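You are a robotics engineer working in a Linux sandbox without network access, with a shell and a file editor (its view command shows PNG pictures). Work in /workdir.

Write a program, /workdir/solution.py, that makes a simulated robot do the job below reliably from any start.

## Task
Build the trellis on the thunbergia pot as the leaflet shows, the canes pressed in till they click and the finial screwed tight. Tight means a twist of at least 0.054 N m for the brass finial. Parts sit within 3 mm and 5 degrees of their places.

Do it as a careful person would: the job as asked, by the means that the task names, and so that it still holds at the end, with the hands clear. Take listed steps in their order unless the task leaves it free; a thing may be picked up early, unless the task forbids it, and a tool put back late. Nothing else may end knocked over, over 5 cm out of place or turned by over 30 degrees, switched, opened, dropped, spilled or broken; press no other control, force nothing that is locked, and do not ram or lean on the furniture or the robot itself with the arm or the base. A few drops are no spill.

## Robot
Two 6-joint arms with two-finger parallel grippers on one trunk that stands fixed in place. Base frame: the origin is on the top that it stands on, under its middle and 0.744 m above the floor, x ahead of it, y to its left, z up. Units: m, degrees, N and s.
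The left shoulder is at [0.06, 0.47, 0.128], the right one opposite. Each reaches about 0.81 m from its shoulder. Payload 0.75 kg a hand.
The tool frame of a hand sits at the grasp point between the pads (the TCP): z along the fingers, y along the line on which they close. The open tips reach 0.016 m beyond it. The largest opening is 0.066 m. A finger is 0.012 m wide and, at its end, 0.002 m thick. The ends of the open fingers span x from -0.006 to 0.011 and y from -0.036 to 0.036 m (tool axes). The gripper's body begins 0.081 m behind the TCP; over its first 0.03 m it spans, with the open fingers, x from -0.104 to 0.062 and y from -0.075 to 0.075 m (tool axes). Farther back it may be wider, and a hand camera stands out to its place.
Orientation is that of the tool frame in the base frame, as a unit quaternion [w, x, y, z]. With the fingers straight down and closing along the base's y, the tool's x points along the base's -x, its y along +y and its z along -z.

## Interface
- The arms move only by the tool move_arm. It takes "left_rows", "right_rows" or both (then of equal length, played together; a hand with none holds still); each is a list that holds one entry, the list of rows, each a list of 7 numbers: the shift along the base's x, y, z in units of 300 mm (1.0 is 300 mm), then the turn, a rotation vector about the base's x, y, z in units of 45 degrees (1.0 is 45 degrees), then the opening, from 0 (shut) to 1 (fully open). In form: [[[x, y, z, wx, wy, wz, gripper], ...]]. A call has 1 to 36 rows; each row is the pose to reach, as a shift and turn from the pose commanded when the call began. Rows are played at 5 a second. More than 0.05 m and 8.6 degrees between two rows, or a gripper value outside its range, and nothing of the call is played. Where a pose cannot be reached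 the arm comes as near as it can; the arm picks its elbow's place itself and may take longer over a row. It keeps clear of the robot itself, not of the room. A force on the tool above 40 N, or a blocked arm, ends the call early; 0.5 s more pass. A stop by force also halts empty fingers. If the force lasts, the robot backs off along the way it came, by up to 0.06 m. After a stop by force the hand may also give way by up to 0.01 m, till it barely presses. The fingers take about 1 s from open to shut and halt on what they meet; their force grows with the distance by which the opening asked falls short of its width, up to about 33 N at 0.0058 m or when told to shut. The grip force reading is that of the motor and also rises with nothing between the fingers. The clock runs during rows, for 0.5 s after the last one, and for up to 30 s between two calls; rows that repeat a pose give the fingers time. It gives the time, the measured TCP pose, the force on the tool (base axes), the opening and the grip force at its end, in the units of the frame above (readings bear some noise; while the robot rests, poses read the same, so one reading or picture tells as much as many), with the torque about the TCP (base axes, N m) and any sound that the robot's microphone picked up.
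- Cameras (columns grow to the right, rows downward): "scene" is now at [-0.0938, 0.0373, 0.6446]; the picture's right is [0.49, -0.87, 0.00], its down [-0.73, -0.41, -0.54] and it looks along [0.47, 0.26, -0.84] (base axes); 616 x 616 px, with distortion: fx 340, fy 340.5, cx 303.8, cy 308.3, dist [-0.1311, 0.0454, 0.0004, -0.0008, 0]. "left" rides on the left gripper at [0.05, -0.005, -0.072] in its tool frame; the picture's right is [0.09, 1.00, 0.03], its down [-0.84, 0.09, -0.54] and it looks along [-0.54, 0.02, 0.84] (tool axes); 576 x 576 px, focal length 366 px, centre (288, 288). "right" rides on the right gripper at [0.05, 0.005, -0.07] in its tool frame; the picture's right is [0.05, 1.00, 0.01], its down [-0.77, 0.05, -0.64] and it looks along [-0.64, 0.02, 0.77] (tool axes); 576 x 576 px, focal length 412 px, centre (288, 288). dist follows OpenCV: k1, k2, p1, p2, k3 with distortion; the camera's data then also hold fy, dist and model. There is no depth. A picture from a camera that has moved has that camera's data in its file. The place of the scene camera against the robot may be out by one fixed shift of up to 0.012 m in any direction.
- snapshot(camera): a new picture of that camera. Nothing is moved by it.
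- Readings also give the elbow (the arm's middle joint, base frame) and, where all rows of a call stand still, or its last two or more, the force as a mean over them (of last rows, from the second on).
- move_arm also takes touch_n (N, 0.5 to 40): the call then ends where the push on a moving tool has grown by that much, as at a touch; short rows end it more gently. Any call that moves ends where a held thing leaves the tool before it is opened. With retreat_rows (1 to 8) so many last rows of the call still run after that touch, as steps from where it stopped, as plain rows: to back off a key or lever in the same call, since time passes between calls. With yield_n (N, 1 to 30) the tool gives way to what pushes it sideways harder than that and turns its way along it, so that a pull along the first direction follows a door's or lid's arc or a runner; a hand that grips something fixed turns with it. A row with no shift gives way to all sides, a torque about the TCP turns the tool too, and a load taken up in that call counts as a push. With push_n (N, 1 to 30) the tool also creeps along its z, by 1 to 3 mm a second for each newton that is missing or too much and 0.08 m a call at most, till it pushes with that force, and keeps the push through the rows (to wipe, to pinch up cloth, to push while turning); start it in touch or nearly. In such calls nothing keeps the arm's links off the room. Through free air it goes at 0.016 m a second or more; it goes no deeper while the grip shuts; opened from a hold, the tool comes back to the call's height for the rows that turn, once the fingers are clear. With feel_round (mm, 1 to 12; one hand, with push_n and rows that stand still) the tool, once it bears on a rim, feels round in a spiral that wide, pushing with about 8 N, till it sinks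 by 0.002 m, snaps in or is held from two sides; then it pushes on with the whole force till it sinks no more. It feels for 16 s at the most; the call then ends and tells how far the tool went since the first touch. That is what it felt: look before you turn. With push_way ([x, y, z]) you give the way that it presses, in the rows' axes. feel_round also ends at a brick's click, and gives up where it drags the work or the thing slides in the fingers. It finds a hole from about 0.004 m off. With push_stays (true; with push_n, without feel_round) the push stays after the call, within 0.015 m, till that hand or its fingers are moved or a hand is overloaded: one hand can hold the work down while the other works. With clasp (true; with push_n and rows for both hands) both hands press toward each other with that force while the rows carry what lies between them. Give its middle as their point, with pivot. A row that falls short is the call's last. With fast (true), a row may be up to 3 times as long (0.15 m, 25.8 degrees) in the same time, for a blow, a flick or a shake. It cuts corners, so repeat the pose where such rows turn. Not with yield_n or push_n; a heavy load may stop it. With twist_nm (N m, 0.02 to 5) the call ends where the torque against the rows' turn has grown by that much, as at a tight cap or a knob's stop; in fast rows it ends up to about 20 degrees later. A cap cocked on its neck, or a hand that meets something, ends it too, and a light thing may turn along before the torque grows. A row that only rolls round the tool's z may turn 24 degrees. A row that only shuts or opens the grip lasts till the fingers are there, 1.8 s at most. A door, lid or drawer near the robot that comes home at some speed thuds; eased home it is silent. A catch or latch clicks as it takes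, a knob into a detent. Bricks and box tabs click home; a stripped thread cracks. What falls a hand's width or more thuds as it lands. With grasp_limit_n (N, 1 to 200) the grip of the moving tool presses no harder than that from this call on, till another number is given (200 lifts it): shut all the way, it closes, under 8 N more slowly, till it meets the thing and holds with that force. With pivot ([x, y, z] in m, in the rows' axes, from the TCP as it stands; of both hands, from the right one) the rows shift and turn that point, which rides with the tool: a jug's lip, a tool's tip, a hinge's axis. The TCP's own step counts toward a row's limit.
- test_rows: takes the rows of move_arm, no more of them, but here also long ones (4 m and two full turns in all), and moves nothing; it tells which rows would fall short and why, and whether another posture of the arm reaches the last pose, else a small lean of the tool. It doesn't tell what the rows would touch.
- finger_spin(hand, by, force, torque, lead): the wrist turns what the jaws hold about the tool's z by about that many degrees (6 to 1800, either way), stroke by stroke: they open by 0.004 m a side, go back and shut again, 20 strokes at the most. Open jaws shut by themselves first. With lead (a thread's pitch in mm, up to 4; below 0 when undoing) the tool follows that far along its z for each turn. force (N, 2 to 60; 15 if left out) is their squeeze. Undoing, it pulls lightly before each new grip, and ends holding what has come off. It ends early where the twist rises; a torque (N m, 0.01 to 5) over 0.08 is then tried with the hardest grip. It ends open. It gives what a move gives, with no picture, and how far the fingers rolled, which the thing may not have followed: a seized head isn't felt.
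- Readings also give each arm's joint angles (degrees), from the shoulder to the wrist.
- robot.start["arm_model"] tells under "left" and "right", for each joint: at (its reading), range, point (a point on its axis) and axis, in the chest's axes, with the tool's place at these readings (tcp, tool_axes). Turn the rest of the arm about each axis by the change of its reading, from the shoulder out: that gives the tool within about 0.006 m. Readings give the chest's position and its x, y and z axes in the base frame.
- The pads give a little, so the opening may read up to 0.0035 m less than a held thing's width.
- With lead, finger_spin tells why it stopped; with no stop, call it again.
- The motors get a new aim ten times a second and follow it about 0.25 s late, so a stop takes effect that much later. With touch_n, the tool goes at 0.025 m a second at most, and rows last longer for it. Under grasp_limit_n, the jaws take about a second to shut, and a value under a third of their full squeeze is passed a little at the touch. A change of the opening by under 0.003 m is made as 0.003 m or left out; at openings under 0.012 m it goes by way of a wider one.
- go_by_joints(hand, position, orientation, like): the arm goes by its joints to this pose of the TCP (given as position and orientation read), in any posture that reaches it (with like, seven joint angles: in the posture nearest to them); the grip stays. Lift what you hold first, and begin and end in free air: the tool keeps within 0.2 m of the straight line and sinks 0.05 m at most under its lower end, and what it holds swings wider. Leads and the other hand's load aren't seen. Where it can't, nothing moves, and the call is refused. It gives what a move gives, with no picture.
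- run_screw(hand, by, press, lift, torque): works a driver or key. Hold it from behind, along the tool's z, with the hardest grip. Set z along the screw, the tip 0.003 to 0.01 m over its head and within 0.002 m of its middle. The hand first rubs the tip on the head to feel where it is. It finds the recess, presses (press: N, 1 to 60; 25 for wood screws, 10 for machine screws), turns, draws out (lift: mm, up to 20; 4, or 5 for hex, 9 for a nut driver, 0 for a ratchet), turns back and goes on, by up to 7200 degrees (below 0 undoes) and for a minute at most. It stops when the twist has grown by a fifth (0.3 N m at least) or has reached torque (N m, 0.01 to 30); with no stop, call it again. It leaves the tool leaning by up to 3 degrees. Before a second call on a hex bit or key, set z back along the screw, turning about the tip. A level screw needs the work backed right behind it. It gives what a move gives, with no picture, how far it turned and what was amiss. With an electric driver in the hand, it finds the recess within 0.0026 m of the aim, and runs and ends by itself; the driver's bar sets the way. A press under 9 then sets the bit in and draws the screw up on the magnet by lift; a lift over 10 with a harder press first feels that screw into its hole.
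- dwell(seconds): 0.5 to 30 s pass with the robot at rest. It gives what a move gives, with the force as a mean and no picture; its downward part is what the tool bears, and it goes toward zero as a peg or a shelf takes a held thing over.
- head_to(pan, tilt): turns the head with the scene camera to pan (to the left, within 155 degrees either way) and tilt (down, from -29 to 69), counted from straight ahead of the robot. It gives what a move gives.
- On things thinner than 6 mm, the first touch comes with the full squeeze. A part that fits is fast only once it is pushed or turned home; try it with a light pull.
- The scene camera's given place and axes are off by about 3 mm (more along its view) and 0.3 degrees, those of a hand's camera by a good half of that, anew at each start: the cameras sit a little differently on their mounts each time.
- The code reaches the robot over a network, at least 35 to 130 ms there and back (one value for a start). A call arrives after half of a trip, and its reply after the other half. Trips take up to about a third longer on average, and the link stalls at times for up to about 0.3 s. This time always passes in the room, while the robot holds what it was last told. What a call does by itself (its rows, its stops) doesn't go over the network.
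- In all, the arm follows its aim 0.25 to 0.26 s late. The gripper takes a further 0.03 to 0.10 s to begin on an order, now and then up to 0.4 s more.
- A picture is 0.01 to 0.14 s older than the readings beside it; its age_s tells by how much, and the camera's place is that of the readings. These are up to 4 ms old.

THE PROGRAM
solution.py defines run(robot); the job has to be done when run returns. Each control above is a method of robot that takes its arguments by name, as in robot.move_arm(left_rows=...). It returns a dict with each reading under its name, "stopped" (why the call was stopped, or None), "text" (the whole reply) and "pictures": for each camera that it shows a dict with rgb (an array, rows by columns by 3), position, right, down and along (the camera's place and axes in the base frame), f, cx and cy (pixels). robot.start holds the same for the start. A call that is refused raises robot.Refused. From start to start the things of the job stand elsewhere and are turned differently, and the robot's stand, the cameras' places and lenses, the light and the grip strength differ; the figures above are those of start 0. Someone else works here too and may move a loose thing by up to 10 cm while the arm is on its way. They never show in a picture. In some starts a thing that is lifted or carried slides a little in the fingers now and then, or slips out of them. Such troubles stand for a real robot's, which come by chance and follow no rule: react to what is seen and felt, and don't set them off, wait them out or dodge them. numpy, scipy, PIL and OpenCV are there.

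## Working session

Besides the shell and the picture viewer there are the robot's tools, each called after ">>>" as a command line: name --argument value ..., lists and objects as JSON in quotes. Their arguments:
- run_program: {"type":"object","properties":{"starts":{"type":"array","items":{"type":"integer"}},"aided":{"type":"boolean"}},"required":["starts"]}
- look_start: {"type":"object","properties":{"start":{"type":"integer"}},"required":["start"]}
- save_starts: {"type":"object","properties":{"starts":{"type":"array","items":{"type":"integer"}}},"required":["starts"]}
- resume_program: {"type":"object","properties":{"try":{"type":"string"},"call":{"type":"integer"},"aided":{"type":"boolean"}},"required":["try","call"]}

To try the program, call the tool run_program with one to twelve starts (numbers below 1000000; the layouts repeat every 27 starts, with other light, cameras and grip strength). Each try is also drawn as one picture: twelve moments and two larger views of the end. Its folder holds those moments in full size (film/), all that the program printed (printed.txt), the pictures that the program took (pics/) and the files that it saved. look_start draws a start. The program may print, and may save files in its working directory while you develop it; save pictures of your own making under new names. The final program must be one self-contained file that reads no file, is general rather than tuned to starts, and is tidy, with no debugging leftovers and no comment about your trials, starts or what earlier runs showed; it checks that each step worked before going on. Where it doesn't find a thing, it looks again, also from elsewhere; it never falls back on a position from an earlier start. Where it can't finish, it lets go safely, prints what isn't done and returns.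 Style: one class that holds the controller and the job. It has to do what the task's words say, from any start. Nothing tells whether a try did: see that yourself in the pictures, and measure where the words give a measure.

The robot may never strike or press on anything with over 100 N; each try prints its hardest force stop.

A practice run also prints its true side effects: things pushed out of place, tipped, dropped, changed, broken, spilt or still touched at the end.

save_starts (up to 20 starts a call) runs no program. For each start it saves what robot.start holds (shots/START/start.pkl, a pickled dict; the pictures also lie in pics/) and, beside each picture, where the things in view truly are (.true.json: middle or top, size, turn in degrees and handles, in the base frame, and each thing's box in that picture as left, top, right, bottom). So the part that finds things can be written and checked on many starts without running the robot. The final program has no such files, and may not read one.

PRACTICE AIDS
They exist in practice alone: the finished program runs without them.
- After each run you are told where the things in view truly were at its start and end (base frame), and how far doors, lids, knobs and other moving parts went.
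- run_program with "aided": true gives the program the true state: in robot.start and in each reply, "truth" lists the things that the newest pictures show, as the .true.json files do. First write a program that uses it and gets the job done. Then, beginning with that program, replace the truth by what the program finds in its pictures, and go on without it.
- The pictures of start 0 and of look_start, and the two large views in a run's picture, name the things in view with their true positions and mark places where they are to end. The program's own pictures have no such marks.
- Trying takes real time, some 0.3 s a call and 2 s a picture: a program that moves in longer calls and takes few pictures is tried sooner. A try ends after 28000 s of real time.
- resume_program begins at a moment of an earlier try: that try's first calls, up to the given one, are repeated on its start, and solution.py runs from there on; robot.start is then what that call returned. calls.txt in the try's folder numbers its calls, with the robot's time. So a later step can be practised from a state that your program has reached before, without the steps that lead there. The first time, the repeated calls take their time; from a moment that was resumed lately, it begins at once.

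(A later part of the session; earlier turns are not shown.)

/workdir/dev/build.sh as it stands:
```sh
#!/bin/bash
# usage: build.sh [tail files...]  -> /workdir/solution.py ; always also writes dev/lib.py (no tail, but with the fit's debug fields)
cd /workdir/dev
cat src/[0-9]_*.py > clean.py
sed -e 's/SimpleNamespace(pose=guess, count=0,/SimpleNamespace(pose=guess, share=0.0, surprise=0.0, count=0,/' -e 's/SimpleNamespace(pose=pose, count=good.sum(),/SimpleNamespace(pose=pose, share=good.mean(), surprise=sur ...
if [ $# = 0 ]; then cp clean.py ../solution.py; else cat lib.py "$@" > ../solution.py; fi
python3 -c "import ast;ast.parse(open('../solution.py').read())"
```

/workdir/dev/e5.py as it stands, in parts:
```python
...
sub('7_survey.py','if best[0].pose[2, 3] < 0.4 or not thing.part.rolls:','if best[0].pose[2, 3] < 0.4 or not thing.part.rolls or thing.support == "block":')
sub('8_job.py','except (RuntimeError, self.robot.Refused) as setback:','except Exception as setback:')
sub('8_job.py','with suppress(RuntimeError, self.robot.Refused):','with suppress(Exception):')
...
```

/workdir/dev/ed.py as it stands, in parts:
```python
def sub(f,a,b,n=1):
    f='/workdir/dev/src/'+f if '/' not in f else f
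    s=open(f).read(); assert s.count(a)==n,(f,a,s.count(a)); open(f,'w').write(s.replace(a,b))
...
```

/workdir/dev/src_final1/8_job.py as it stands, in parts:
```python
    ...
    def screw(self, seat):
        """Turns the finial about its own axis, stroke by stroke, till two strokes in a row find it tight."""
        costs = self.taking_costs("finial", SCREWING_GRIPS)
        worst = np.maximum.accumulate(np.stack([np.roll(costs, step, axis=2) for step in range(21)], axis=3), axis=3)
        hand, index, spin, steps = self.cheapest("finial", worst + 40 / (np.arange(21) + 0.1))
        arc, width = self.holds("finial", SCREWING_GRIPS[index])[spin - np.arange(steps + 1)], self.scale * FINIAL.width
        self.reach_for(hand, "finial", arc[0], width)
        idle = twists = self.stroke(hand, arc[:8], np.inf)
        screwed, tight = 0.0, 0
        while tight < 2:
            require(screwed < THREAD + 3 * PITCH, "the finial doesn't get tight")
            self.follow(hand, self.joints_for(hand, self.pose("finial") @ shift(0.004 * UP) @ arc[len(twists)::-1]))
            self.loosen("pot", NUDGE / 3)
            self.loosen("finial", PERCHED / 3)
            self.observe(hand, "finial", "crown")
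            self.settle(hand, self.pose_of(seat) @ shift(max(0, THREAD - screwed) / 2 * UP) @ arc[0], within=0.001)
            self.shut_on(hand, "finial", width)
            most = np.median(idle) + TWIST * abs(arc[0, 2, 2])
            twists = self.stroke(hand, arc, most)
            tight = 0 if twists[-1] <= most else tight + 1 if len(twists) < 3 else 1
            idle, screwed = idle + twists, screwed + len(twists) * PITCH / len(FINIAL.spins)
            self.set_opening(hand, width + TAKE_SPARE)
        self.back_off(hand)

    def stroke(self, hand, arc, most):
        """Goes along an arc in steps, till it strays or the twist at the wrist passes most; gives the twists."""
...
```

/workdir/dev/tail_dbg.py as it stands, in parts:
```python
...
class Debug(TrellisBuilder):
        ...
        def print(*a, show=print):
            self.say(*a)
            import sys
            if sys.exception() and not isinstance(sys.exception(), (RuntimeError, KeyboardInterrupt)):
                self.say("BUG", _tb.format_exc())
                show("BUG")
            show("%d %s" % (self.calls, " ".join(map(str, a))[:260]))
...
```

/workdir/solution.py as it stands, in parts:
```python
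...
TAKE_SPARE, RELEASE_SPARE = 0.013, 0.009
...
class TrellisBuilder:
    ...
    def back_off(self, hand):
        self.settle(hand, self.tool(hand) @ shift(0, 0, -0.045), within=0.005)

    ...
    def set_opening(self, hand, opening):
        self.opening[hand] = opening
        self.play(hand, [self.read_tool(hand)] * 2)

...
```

>>> run_program --starts '[314159,271828,161803,577215,141421,693147,986960,402387,20011,7919,865003,50021]' --aided false

```text
start 314159: the program ran to its end; ended at 1372 s after 772 calls; force stops 0; side effects: none; picture: runs/044_start314159/film.png
truly, at the start (base frame, m): thunbergia pot middle [0.272, 0.108, 0.083], turned -124.0 degrees; trellis hoop middle [0.176, 0.322, 0.008], turned -151.0 degrees; trellis crown middle [0.411, 0.397, 0.024], turned 129.0 degrees; trellis cane middle [0.214, -0.176, 0.041], turned 85.0 degrees; trellis cane middle [0.27, -0.16, 0.041], turned -37.0 degrees; trellis cane middle [0.327, -0.145, 0.041], turned -102.0 degrees; trellis cane middle [0.383, -0.13, 0.041], turned 162.0 degrees; trellis cane middle [0.23, -0.232, 0.041], turned 72.0 degrees; trellis cane middle [0.286, -0.216, 0.041], turned 93.0 degrees; trellis cane middle [0.342, -0.201, 0.041], turned -40.0 degrees; trellis cane middle [0.398, -0.186, 0.041], turned 56.0 degrees; brass finial middle [0.121, -0.038, 0.004], turned 159.0 degrees; cane block middle [0.306, -0.181, 0.003], turned -75.0 degrees; leaflet middle [0.665, 0.347, 0.119], turned -81.0 degrees
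truly, at the end (base frame, m): thunbergia pot middle [0.272, 0.108, 0.083], turned -125.0 degrees; trellis hoop middle [0.272, 0.108, 0.151], turned -126.0 degrees; trellis crown middle [0.272, 0.108, 0.256], turned 144.0 degrees; trellis cane middle [0.337, 0.119, 0.105], turned -11.0 degrees; trellis cane middle [0.261, 0.172, 0.105], turned -46.0 degrees; trellis cane middle [0.337, 0.118, 0.194], turned -35.0 degrees; trellis cane middle [0.284, 0.043, 0.105], turned 95.0 degrees; trellis cane middle [0.283, 0.043, 0.194], turned 7.0 degrees; trellis cane middle [0.262, 0.172, 0.194], turned 9.0 degrees; trellis cane middle [0.208, 0.097, 0.194], turned -107.0 degrees; trellis cane middle [0.208, 0.096, 0.105], turned -43.0 degrees; brass finial middle [0.272, 0.108, 0.296], turned -45.0 degrees; cane block middle [0.305, -0.18, 0.003], turned -75.0 degrees
The trellis is built.

start 271828: the program ran to its end; ended at 1443 s after 843 calls; force stops 0; side effects: none; picture: runs/044_start271828/film.png
truly, at the start (base frame, m): thunbergia pot middle [0.256, 0.061, 0.083], turned 154.0 degrees; trellis hoop middle [0.234, 0.314, 0.009], turned 170.0 degrees; trellis crown middle [0.451, 0.245, 0.025], turned 155.0 degrees; trellis cane middle [0.155, -0.193, 0.041], turned -6.0 degrees; trellis cane middle [0.202, -0.161, 0.041], turned -138.0 degrees; trellis cane middle [0.249, -0.128, 0.041], turned -170.0 degrees; trellis cane middle [0.296, -0.095, 0.041], turned -18.0 degrees; trellis cane middle [0.188, -0.24, 0.041], turned -59.0 degrees; trellis cane middle [0.235, -0.208, 0.041], turned -162.0 degrees; trellis cane middle [0.282, -0.175, 0.041], turned -115.0 degrees; trellis cane middle [0.329, -0.142, 0.041], turned 68.0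 degrees; brass finial middle [0.416, -0.159, 0.005], turned -134.0 degrees; cane block middle [0.242, -0.168, 0.004], turned -55.0 degrees
truly, at the end (base frame, m): thunbergia pot middle [0.258, 0.062, 0.083], turned 146.0 degrees; trellis hoop middle [0.258, 0.062, 0.15], turned -124.0 degrees; trellis crown middle [0.258, 0.062, 0.253], turned 55.0 degrees; trellis cane middle [0.321, 0.074, 0.192], turned 70.0 degrees; trellis cane middle [0.245, 0.125, 0.192], turned -51.0 degrees; trellis cane middle [0.245, 0.125, 0.105], turned -178.0 degrees; trellis cane middle [0.27, -0.002, 0.192], turned 11.0 degrees; trellis cane middle [0.194, 0.05, 0.192], turned 136.0 degrees; trellis cane middle [0.194, 0.049, 0.105], turned 61.0 degrees; trellis cane middle [0.27, -0.002, 0.105], turned 46.0 degrees; brass finial middle [0.258, 0.062, 0.293], turned -111.0 degrees; cane block middle [0.242, -0.168, 0.004], turned -55.0 degrees
The trellis is built.

start 161803: the program ran to its end; ended at 1431 s after 874 calls; force stops 0; side effects: none; picture: runs/044_start161803/film.png
truly, at the start (base frame, m): thunbergia pot middle [0.256, 0.061, 0.083], turned 154.0 degrees; trellis hoop middle [0.234, 0.314, 0.009], turned 170.0 degrees; trellis crown middle [0.451, 0.245, 0.025], turned 155.0 degrees; trellis cane middle [0.155, -0.193, 0.041], turned -6.0 degrees; trellis cane middle [0.202, -0.161, 0.041], turned -138.0 degrees; trellis cane middle [0.249, -0.128, 0.041], turned -170.0 degrees; trellis cane middle [0.296, -0.095, 0.041], turned -18.0 degrees; trellis cane middle [0.188, -0.24, 0.041], turned -59.0 degrees; trellis cane middle [0.235, -0.208, 0.041], turned -162.0 degrees; trellis cane middle [0.282, -0.175, 0.041], turned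 -115.0 degrees; trellis cane middle [0.329, -0.142, 0.041], turned 68.0 degrees; brass finial middle [0.416, -0.159, 0.005], turned -134.0 degrees; cane block middle [0.242, -0.168, 0.004], turned -55.0 degrees; leaflet middle [0.692, 0.28, 0.125], turned -91.0 degrees
truly, at the end (base frame, m): thunbergia pot middle [0.256, 0.061, 0.083], turned 137.0 degrees; trellis hoop middle [0.256, 0.061, 0.15], turned -133.0 degrees; trellis crown middle [0.256, 0.061, 0.253], turned 46.0 degrees; trellis cane middle [0.258, -0.004, 0.192], turned -104.0 degrees; trellis cane middle [0.321, 0.063, 0.192], turned -100.0 degrees; trellis cane middle [0.321, 0.063, 0.105], turned -121.0 degrees; trellis cane middle [0.192, 0.059, 0.192], turned -134.0 degrees; trellis cane middle [0.259, -0.004, 0.105], turned -169.0 degrees; trellis cane middle [0.192, 0.059, 0.105], turned -145.0 degrees; trellis cane middle [0.255, 0.126, 0.192], turned 105.0 degrees; brass finial middle [0.256, 0.061, 0.293], turned -107.0 degrees; cane block middle [0.241, -0.166, 0.004], turned -56.0 degrees
The trellis is built.

start 577215: the program ran to its end; ended at 1215 s after 690 calls; force stops 0; side effects: none; picture: runs/044_start577215/film.png
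truly, at the start (base frame, m): thunbergia pot middle [0.299, 0.063, 0.084], turned 103.0 degrees; trellis hoop middle [0.098, 0.255, 0.009], turned -123.0 degrees; trellis crown middle [0.446, 0.291, 0.025], turned 10.0 degrees; trellis cane middle [0.163, -0.079, 0.042], turned -100.0 degrees; trellis cane middle [0.222, -0.079, 0.042], turned -88.0 degrees; trellis cane middle [0.28, -0.078, 0.042], turned -173.0 degrees; trellis cane middle [0.339, -0.078, 0.042], turned 170.0 degrees; trellis cane middle [0.164, -0.137, 0.042], turned 11.0 degrees; trellis cane middle [0.222, -0.137, 0.042], turned -50.0 degrees; trellis cane middle [0.281, -0.137, 0.042], turned -59.0 degrees; trellis cane middle [0.339, -0.137, 0.042], turned -20.0 degrees; brass finial middle [0.075, -0.113, 0.005], turned 173.0 degrees; cane block middle [0.251, -0.108, 0.004], turned -90.0 degrees
truly, at the end (base frame, m): thunbergia pot middle [0.228, 0.098, 0.084], turned 96.0 degrees; trellis hoop middle [0.228, 0.098, 0.153], turned -84.0 degrees; trellis crown middle [0.228, 0.098, 0.258], turned -175.0 degrees; trellis cane middle [0.269, 0.149, 0.107], turned -158.0 degrees; trellis cane middle [0.176, 0.139, 0.107], turned -163.0 degrees; trellis cane middle [0.279, 0.056, 0.196], turned -163.0 degrees; trellis cane middle [0.27, 0.149, 0.196], turned 59.0 degrees; trellis cane middle [0.177, 0.139, 0.196], turned -98.0 degrees; trellis cane middle [0.187, 0.046, 0.107], turned -167.0 degrees; trellis cane middle [0.186, 0.046, 0.196], turned 74.0 degrees; brass finial middle [0.228, 0.098, 0.299], turned 90.0 degrees; cane block middle [0.251, -0.106, 0.004], turned -90.0 degrees
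Setback with the first cane in the pot: the pot doesn't show where it was
The trellis is built.

start 141421: the program ran to its end; ended at 1409 s after 823 calls; force stops 0; side effects: none; picture: runs/044_start141421/film.png
truly, at the start (base frame, m): thunbergia pot middle [0.378, 0.149, 0.087], turned -116.0 degrees; trellis hoop middle [0.488, 0.45, 0.01], turned -99.0 degrees; trellis crown middle [0.623, 0.258, 0.027], turned 126.0 degrees; trellis cane middle [0.055, 0.19, 0.044], turned -122.0 degrees; trellis cane middle [0.099, 0.151, 0.044], turned -64.0 degrees; trellis cane middle [0.143, 0.111, 0.044], turned 104.0 degrees; trellis cane middle [0.187, 0.071, 0.044], turned 107.0 degrees; trellis cane middle [0.015, 0.146, 0.044], turned 179.0 degrees; trellis cane middle [0.059, 0.107, 0.044], turned 111.0 degrees; trellis cane middle [0.103, 0.067, 0.044], turned -50.0 degrees; trellis cane middle [0.147, 0.027, 0.044], turned 12.0 degrees; brass finial middle [0.241, 0.108, 0.007], turned 65.0 degrees
truly, at the end (base frame, m): thunbergia pot middle [0.39, 0.208, 0.087], turned -122.0 degrees; trellis hoop middle [0.39, 0.208, 0.157], turned -123.0 degrees; trellis crown middle [0.39, 0.208, 0.264], turned 147.0 degrees; trellis cane middle [0.376, 0.273, 0.201], turned -68.0 degrees; trellis cane middle [0.455, 0.222, 0.201], turned -68.0 degrees; trellis cane middle [0.404, 0.142, 0.11], turned 102.0 degrees; trellis cane middle [0.324, 0.194, 0.201], turned -179.0 degrees; trellis cane middle [0.404, 0.142, 0.201], turned 59.0 degrees; trellis cane middle [0.324, 0.193, 0.11], turned -67.0 degrees; trellis cane middle [0.375, 0.273, 0.11], turned 2.0 degrees; brass finial middle [0.39, 0.208, 0.305], turned -145.0 degrees
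Setback with the first cane in the pot: the pot doesn't show where it was
The trellis is built.

start 693147: the program ran to its end; ended at 1172 s after 720 calls; force stops 0; side effects: none; picture: runs/044_start693147/film.png
truly, at the start (base frame, m): thunbergia pot middle [0.355, 0.155, 0.087], turned 23.0 degrees; trellis hoop middle [0.429, 0.469, 0.012], turned 152.0 degrees; trellis crown middle [0.553, 0.273, 0.028], turned 160.0 degrees; trellis cane middle [0.044, 0.164, 0.044], turned -120.0 degrees; trellis cane middle [0.084, 0.122, 0.044], turned -8.0 degrees; trellis cane middle [0.124, 0.08, 0.044], turned 14.0 degrees; trellis cane middle [0.163, 0.038, 0.044], turned 138.0 degrees; trellis cane middle [0.002, 0.124, 0.044], turned 93.0 degrees; trellis cane middle [0.042, 0.082, 0.044], turned 119.0 degrees; trellis cane middle [0.082, 0.04, 0.044], turned 46.0 degrees; trellis cane middle [0.122, -0.002, 0.044], turned -94.0 degrees; brass finial middle [0.145, -0.103, 0.008], turned 14.0 degrees
truly, at the end (base frame, m): thunbergia pot middle [0.354, 0.16, 0.087], turned 11.0 degrees; trellis hoop middle [0.354, 0.16, 0.154], turned 101.0 degrees; trellis crown middle [0.354, 0.16, 0.259], turned 100.0 degrees; trellis cane middle [0.408, 0.123, 0.197], turned 179.0 degrees; trellis cane middle [0.3, 0.197, 0.197], turned 20.0 degrees; trellis cane middle [0.3, 0.196, 0.109], turned 70.0 degrees; trellis cane middle [0.39, 0.214, 0.109], turned -121.0 degrees; trellis cane middle [0.391, 0.214, 0.197], turned -163.0 degrees; trellis cane middle [0.317, 0.106, 0.197], turned 161.0 degrees; trellis cane middle [0.318, 0.105, 0.109], turned 103.0 degrees; trellis cane middle [0.409, 0.124, 0.109], turned -129.0 degrees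; brass finial middle [0.354, 0.16, 0.299], turned 29.0 degrees
The trellis is built.

start 986960: the program ran to its end; ended at 1190 s after 664 calls; force stops 0; side effects: none; picture: runs/044_start986960/film.png
truly, at the start (base frame, m): thunbergia pot middle [0.209, 0.33, 0.087], turned 155.0 degrees; trellis hoop middle [0.354, 0.124, 0.01], turned 22.0 degrees; trellis crown middle [0.515, 0.324, 0.027], turned -154.0 degrees; trellis cane middle [0.082, 0.241, 0.044], turned -92.0 degrees; trellis cane middle [0.119, 0.195, 0.044], turned -142.0 degrees; trellis cane middle [0.156, 0.15, 0.044], turned -13.0 degrees; trellis cane middle [0.194, 0.105, 0.044], turned 170.0 degrees; trellis cane middle [0.036, 0.203, 0.044], turned -64.0 degrees; trellis cane middle [0.074, 0.158, 0.044], turned -44.0 degrees; trellis cane middle [0.111, 0.113, 0.044], turned 144.0 degrees; trellis cane middle [0.148, 0.067, 0.044], turned 106.0 degrees; brass finial middle [0.334, -0.013, 0.007], turned 24.0 degrees; cane block middle [0.115, 0.154, 0.006], turned -141.0 degrees
truly, at the end (base frame, m): thunbergia pot middle [0.235, 0.264, 0.087], turned 152.0 degrees; trellis hoop middle [0.235, 0.264, 0.156], turned 62.0 degrees; trellis crown middle [0.235, 0.264, 0.262], turned 151.0 degrees; trellis cane middle [0.216, 0.328, 0.199], turned -89.0 degrees; trellis cane middle [0.254, 0.2, 0.199], turned -139.0 degrees; trellis cane middle [0.171, 0.245, 0.199], turned -27.0 degrees; trellis cane middle [0.215, 0.328, 0.109], turned 114.0 degrees; trellis cane middle [0.299, 0.283, 0.199], turned -47.0 degrees; trellis cane middle [0.255, 0.201, 0.109], turned 63.0 degrees; trellis cane middle [0.171, 0.245, 0.109], turned 162.0 degrees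; trellis cane middle [0.299, 0.284, 0.109], turned 139.0 degrees; brass finial middle [0.235, 0.264, 0.302], turned 167.0 degrees
Setback with the first cane in the pot: the pot doesn't show where it was
The trellis is built.

start 402387: the program ran to its end; ended at 1123 s after 663 calls; force stops 0; side effects: none; picture: runs/044_start402387/film.png
truly, at the start (base frame, m): thunbergia pot middle [0.296, 0.15, 0.08], turned 43.0 degrees; trellis hoop middle [0.338, 0.493, 0.008], turned 22.0 degrees; trellis crown middle [0.546, 0.273, 0.024], turned -117.0 degrees; trellis cane middle [0.153, 0.12, 0.04], turned -14.0 degrees; trellis cane middle [0.187, 0.076, 0.04], turned -175.0 degrees; trellis cane middle [0.22, 0.032, 0.04], turned 86.0 degrees; trellis cane middle [0.254, -0.012, 0.04], turned 133.0 degrees; trellis cane middle [0.109, 0.086, 0.04], turned 139.0 degrees; trellis cane middle [0.143, 0.042, 0.04], turned -25.0 degrees; trellis cane middle [0.177, -0.002, 0.04], turned -120.0 degrees; trellis cane middle [0.21, -0.045, 0.04], turned 180.0 degrees; brass finial middle [0.101, 0.287, 0.005], turned -15.0 degrees; cane block middle [0.182, 0.037, 0.004], turned -142.0 degrees
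truly, at the end (base frame, m): thunbergia pot middle [0.291, 0.157, 0.08], turned 32.0 degrees; trellis hoop middle [0.291, 0.157, 0.145], turned -58.0 degrees; trellis crown middle [0.292, 0.157, 0.245], turned -148.0 degrees; trellis cane middle [0.23, 0.172, 0.186], turned -27.0 degrees; trellis cane middle [0.277, 0.096, 0.101], turned 175.0 degrees; trellis cane middle [0.305, 0.218, 0.101], turned 73.0 degrees; trellis cane middle [0.23, 0.171, 0.101], turned 90.0 degrees; trellis cane middle [0.305, 0.218, 0.186], turned 141.0 degrees; trellis cane middle [0.352, 0.143, 0.186], turned -23.0 degrees; trellis cane middle [0.352, 0.144, 0.101], turned -134.0 degrees; trellis cane middle [0.277, 0.096, 0.186], turned -164.0 degrees; brass finial middle [0.291, 0.157, 0.283], turned 163.0 degrees
The trellis is built.

start 20011: the program ran to its end; ended at 1171 s after 678 calls; force stops 0; side effects: none; picture: runs/044_start20011/film.png
truly, at the start (base frame, m): thunbergia pot middle [0.194, 0.167, 0.091], turned 7.0 degrees; trellis hoop middle [0.362, 0.401, 0.014], turned -14.0 degrees; trellis crown middle [0.501, 0.171, 0.031], turned 136.0 degrees; trellis cane middle [0.136, 0.02, 0.048], turned -144.0 degrees; trellis cane middle [0.178, -0.022, 0.048], turned 23.0 degrees; trellis cane middle [0.219, -0.063, 0.048], turned 72.0 degrees; trellis cane middle [0.261, -0.105, 0.048], turned -17.0 degrees; trellis cane middle [0.094, -0.022, 0.048], turned -33.0 degrees; trellis cane middle [0.136, -0.063, 0.048], turned 34.0 degrees; trellis cane middle [0.178, -0.105, 0.048], turned -101.0 degrees; trellis cane middle [0.22, -0.146, 0.048], turned 160.0 degrees; brass finial middle [0.041, -0.141, 0.011], turned -1.0 degrees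; cane block middle [0.178, -0.063, 0.009], turned -135.0 degrees; leaflet middle [0.697, 0.093, 0.139], turned -131.0 degrees
truly, at the end (base frame, m): thunbergia pot middle [0.192, 0.171, 0.091], turned -2.0 degrees; trellis hoop middle [0.192, 0.171, 0.16], turned -93.0 degrees; trellis crown middle [0.192, 0.171, 0.266], turned 87.0 degrees; trellis cane middle [0.237, 0.122, 0.113], turned 169.0 degrees; trellis cane middle [0.147, 0.22, 0.113], turned 67.0 degrees; trellis cane middle [0.237, 0.122, 0.203], turned 87.0 degrees; trellis cane middle [0.147, 0.22, 0.203], turned 16.0 degrees; trellis cane middle [0.241, 0.217, 0.113], turned 40.0 degrees; trellis cane middle [0.143, 0.126, 0.113], turned 122.0 degrees; trellis cane middle [0.241, 0.216, 0.203], turned -37.0 degrees; trellis cane middle [0.143, 0.126, 0.203], turned -77.0 degrees; brass finial middle [0.192, 0.171, 0.307], turned 129.0 degrees
The trellis is built.

start 7919: the program ran to its end; ended at 1116 s after 629 calls; force stops 0; side effects: none; picture: runs/044_start7919/film.png
truly, at the start (base frame, m): thunbergia pot middle [0.26, 0.223, 0.082], turned 118.0 degrees; trellis hoop middle [0.352, 0.471, 0.01], turned -11.0 degrees; trellis crown middle [0.538, 0.275, 0.025], turned 19.0 degrees; trellis cane middle [0.129, 0.112, 0.041], turned -48.0 degrees; trellis cane middle [0.168, 0.072, 0.041], turned 49.0 degrees; trellis cane middle [0.207, 0.033, 0.041], turned -62.0 degrees; trellis cane middle [0.246, -0.007, 0.041], turned 81.0 degrees; trellis cane middle [0.089, 0.073, 0.041], turned 29.0 degrees; trellis cane middle [0.128, 0.033, 0.041], turned -37.0 degrees; trellis cane middle [0.167, -0.006, 0.041], turned -39.0 degrees; trellis cane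 middle [0.206, -0.046, 0.041], turned -29.0 degrees; brass finial middle [0.123, -0.097, 0.006], turned -109.0 degrees; cane block middle [0.167, 0.033, 0.005], turned -136.0 degrees
truly, at the end (base frame, m): thunbergia pot middle [0.253, 0.232, 0.082], turned 104.0 degrees; trellis hoop middle [0.253, 0.232, 0.147], turned -77.0 degrees; trellis crown middle [0.253, 0.232, 0.248], turned 13.0 degrees; trellis cane middle [0.286, 0.285, 0.188], turned -49.0 degrees; trellis cane middle [0.221, 0.178, 0.103], turned 110.0 degrees; trellis cane middle [0.307, 0.199, 0.103], turned -89.0 degrees; trellis cane middle [0.199, 0.264, 0.103], turned 35.0 degrees; trellis cane middle [0.2, 0.265, 0.188], turned 4.0 degrees; trellis cane middle [0.307, 0.198, 0.188], turned -39.0 degrees; trellis cane middle [0.286, 0.286, 0.103], turned 50.0 degrees; trellis cane middle [0.22, 0.178, 0.188], turned 10.0 degrees; brass finial middle [0.253, 0.232, 0.286], turned 69.0 degrees
The trellis is built.

start 865003: the program ran to its end; ended at 1195 s after 693 calls; force stops 0; side effects: none; picture: runs/044_start865003/film.png
truly, at the start (base frame, m): thunbergia pot middle [0.194, 0.167, 0.091], turned 7.0 degrees; trellis hoop middle [0.362, 0.401, 0.014], turned -14.0 degrees; trellis crown middle [0.501, 0.171, 0.031], turned 136.0 degrees; trellis cane middle [0.136, 0.02, 0.048], turned -144.0 degrees; trellis cane middle [0.178, -0.022, 0.048], turned 23.0 degrees; trellis cane middle [0.219, -0.063, 0.048], turned 72.0 degrees; trellis cane middle [0.261, -0.105, 0.048], turned -17.0 degrees; trellis cane middle [0.094, -0.022, 0.048], turned -33.0 degrees; trellis cane middle [0.136, -0.063, 0.048], turned 34.0 degrees; trellis cane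 middle [0.178, -0.105, 0.048], turned -101.0 degrees; trellis cane middle [0.22, -0.146, 0.048], turned 160.0 degrees; brass finial middle [0.041, -0.141, 0.011], turned -1.0 degrees; cane block middle [0.178, -0.063, 0.009], turned -135.0 degrees; leaflet middle [0.697, 0.093, 0.139], turned -131.0 degrees
truly, at the end (base frame, m): thunbergia pot middle [0.194, 0.17, 0.091], turned 6.0 degrees; trellis hoop middle [0.194, 0.17, 0.16], turned -84.0 degrees; trellis crown middle [0.194, 0.17, 0.266], turned 95.0 degrees; trellis cane middle [0.235, 0.221, 0.113], turned -93.0 degrees; trellis cane middle [0.246, 0.128, 0.113], turned 13.0 degrees; trellis cane middle [0.142, 0.212, 0.203], turned 79.0 degrees; trellis cane middle [0.245, 0.127, 0.203], turned -41.0 degrees; trellis cane middle [0.142, 0.211, 0.113], turned -26.0 degrees; trellis cane middle [0.236, 0.221, 0.203], turned 99.0 degrees; trellis cane middle [0.151, 0.118, 0.203], turned -63.0 degrees; trellis cane middle [0.152, 0.118, 0.113], turned -104.0 degrees; brass finial middle [0.194, 0.17, 0.307], turned 116.0 degrees
The trellis is built.

start 50021: the program ran to its end; ended at 1249 s after 708 calls; force stops 0; side effects: none; picture: runs/044_start50021/film.png
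truly, at the start (base frame, m): thunbergia pot middle [0.254, 0.194, 0.087], turned 35.0 degrees; trellis hoop middle [0.326, 0.437, 0.012], turned 147.0 degrees; trellis crown middle [0.475, 0.281, 0.028], turned -59.0 degrees; trellis cane middle [0.099, 0.13, 0.045], turned -149.0 degrees; trellis cane middle [0.146, 0.095, 0.045], turned 151.0 degrees; trellis cane middle [0.192, 0.06, 0.045], turned 100.0 degrees; trellis cane middle [0.239, 0.026, 0.045], turned 101.0 degrees; trellis cane middle [0.065, 0.084, 0.045], turned -156.0 degrees; trellis cane middle [0.111, 0.049, 0.045], turned -148.0 degrees; trellis cane middle [0.158, 0.014, 0.045], turned 58.0 degrees; trellis cane middle [0.204, -0.021, 0.045], turned 47.0 degrees; brass finial middle [0.122, -0.115, 0.008], turned -164.0 degrees; cane block middle [0.152, 0.055, 0.007], turned -127.0 degrees
truly, at the end (base frame, m): thunbergia pot middle [0.25, 0.202, 0.087], turned 34.0 degrees; trellis hoop middle [0.25, 0.202, 0.155], turned 123.0 degrees; trellis crown middle [0.25, 0.202, 0.26], turned -57.0 degrees; trellis cane middle [0.237, 0.138, 0.198], turned -140.0 degrees; trellis cane middle [0.186, 0.216, 0.198], turned -174.0 degrees; trellis cane middle [0.315, 0.189, 0.109], turned 90.0 degrees; trellis cane middle [0.315, 0.189, 0.198], turned 133.0 degrees; trellis cane middle [0.237, 0.138, 0.109], turned -109.0 degrees; trellis cane middle [0.186, 0.215, 0.109], turned -84.0 degrees; trellis cane middle [0.264, 0.266, 0.198], turned 111.0 degrees; brass finial middle [0.25, 0.202, 0.3], turned 158.0 degrees
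The trellis is built.
```

```bash
cd /workdir/runs; cmp ../solution.py 044_start161803/solution.py && echo same; ls 044_start161803 044_start161803/film | tr '\n' ' '; echo; tail -12 044_start161803/calls.txt | cut -c1-260; for d in 044*; do echo -n "$(grep -c snap $d/calls.txt) "; done
```

```text
same
044_start161803: calls.txt film film.png pics printed.txt solution.py  044_start161803/film: 00_0s.png 01_60s.png 02_91s.png 03_147s.png 04_235s.png 05_327s.png 06_521s.png 07_679s.png 08_838s.png 09_1033s.png 10_1206s.png 11_1431s.png 
863 1408.0 s move_arm
864 1409.1 s dwell
865 1410.1 s dwell
866 1411.2 s dwell
867 1412.2 s dwell
868 1413.3 s dwell
869 1414.3 s dwell
870 1415.5 s move_arm
871 1417.4 s move_arm
872 1421.1 s move_arm
873 1421.2 s snapshot
874 1430.8 s move_arm
114 118 100 121 109 98 104 102 107 99 103 101 
```

```bash
cd /workdir/runs && for d in 044*; do echo -n "${d:9} "; tail -150 $d/calls.txt | awk '{printf "%s", substr($4,1,1)}' | sed 's/dddddd/D/g'; echo; done; python3 - <<'E'
import glob,cv2,numpy as np
ims=[]
for d in sorted(glob.glob('/workdir/runs/044*')):
    im=cv2.imread(sorted(glob.glob(d+'/film/*.png'))[-1]); h,w=im.shape[:2]
    im=cv2.resize(im[int(.28*h):int(.83*h),int(.22*w):int(.77*w)],(330,330),interpolation=cv2.INTER_CUBIC); cv2.putText(im,d.split('start')[1],(4,16),0,.55,(0,255,255),1); ims.append(im)
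print(h,w); cv2.imwrite('/workdir/dev/ends044.png',np.vstack([np.hstack(ims[i:i+4]) for i in (0,4,8)]))
E
```

```text
141421 mmmmmmmmmmmmmmmsmmmmmmmmmmmmmmmmsmmmmmmmmmmmmmmmmsmmmmmmmmmmmmmmmmmsmmmmmmmmmmmmmDmmmsmmmmmmmmmmmmmmmmsmmmmmmmmmmDmDmmmsmmmmDmmmsm
161803 mmmmmmmmmsmmmmmmmmmmmmmmmmsmmmmmmmmmmmmmmmsmmmmmmmmmmmmmmmsmmmmmmmmmmmmmmmsmmmmmmmmmmmmmmmsmmmmmmmmmmmmmmmsmmmmmmDmDmDmmsmmmDmmmsm
20011 mmmmmmmmmmmmmmmsmmmmmmmmmmmmmmmmmmmmmmmmmsmmmmmmmmmmmmmmmmmmmmmmmmmsmmmmmmmmmmmmmmmmmmmmmmmmmsmmmmmDmmmmmmDmDmDmmmsmmmDmmmmsm
271828 mmmmmmDmmmmmmmmmsmmmmmmmmmmmmmmmsmmmmmmmmmmmmmmmsmmmmmmmmmmmmmmmsmmmmmmmmmmmmmmmsmmmmmmmmmmmmmmmmsmmmmmmmmmmmmmmmsmmmmmmDmmsmmmmDmmmsmm
314159 mmmmmmmmmmmmmmmmsmmmmmmmmmmmmmmmmmmmmsmmmmmmmmmmmmmmmmmmmsmmmmmmmmmmmmmmmmmmmsmmmmmmmmmmmmmmmmmmmsmmmmmmDmDmDmDmmsmmmmDmmmsmm
402387 mmmmmmmmmmmmmmmmmmmmmmmmmsmmmmmmmmmmmmmmmmmmmmmmmmmmmsmmmmmmmmmmmmmmmmmmmmmmmmmsmmmmmmmmmmmmmmmmmmmmmmmmmmsmmmmmmmmmmmmDmDmmmsmmmDmmmsm
50021 mmmmmmmmmsmmmmmmmmmmmmmmmmmmmDmmmmmmmsmmmmmmmmmmmmmmmmmmmmmmmmmmsmmmmmmmmmmmmmmmmmmmmmmmmmsmmmmmmmmmmmmmmmmmmmmDmmDmmmsmmmmmDmmmsm
577215 mmmmmmmmsmmmmmmmmmmmmmmmmmmmmmmmmmsmmmmmmmmmmDmmmmmmmmmmmmmmmmsmmmmmmmmmmmmmmmmmmmmmmmmmsmmmmmmmmmmmmmmmmmmmmmmmmDmDmmmsmmmDmmmmsm
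693147 mmmmmmmmmmmsmmmmmmmmmmmmmmmmmsmmmmmmmmmmmmmmmmmsmmmmmmmmmmmmmmmmmsmmmmmmmmmmmmmmmmmsmmmmmmmmmmmmmmmmmsmmmmmmmmmmDmDmDmmmsmmmDmmmsm
7919 mmmmmmmmmmmmmmmmmmmmmmsmmmmmmmmmmmmmmmmmmmmmmmmmsmmmmmmmmmmmmmmmmmmmmDmmmmmmsmmmmmmmDmmmmmmmmmmmmmmmmmmmsmmmmmDmDmmsmmmDmmmsm
865003 mmmmmmmmmmmmmmmmmmmmsmmmmmmmmmmmmmmmmmmmmmmmmmmsmmmmmmmmmmmmmmmmmmmmmmmmmsmmmmmmmmmmmmmmmmmmmmmmmmmsmmmmmmmmmmmDmDmDmmmsmmmDmmmmsm
986960 mmmmmmmmmmmmmmmmmmmmmmmmsmmmmmmDmmmmmmmmmmmmmmmmmmmmsmmmmmmmmmmmmmmmmmmmmmmmmmsmmmmmmmmmmmmmmmmmmmmmmmmmsmmmmmmmmmDmDmmsmmmmDmmmsm
400 640
```

View /workdir/dev/ends044.png

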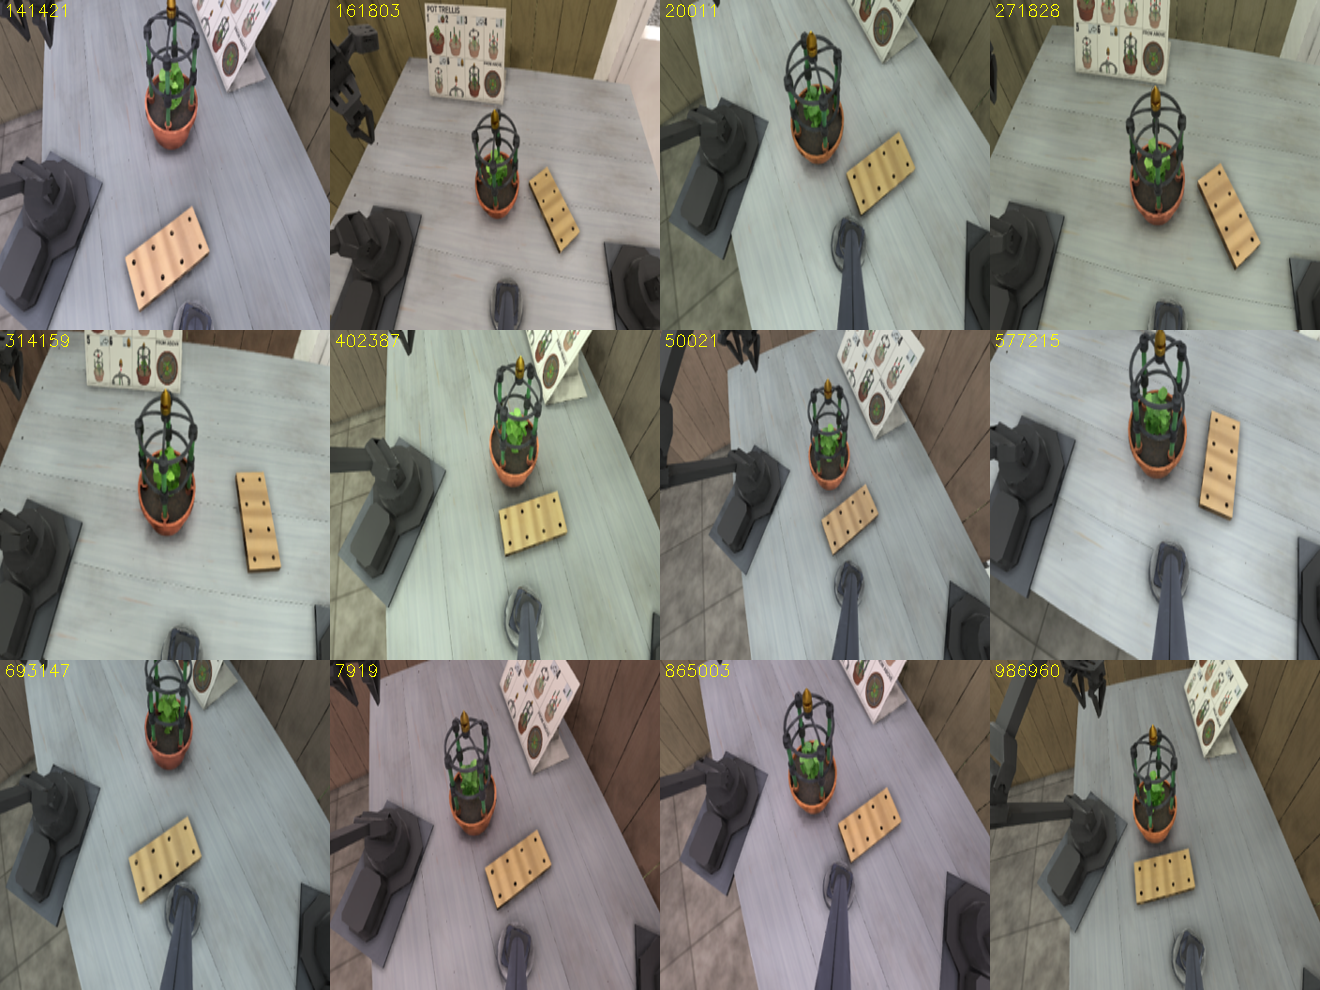

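```bash
cd /workdir/dev && python3 - <<'E'
from ed import *
sub('8_job.py','''            self.set_opening(hand, width + TAKE_SPARE)
        self.back_off(hand)
''','''            self.set_opening(hand, width + TAKE_SPARE)
        print(f"The finial took a twist of {twists[-1] - np.median(idle):.3f} N m.")
        self.back_off(hand)
''')
E
cp -r src src_final2 && ./build.sh && diff ../solution.py ../runs/044_start7919/solution.py
```

```text
1554d1553
<         print(f"The finial took a twist of {twists[-1] - np.median(idle):.3f} N m.")
```

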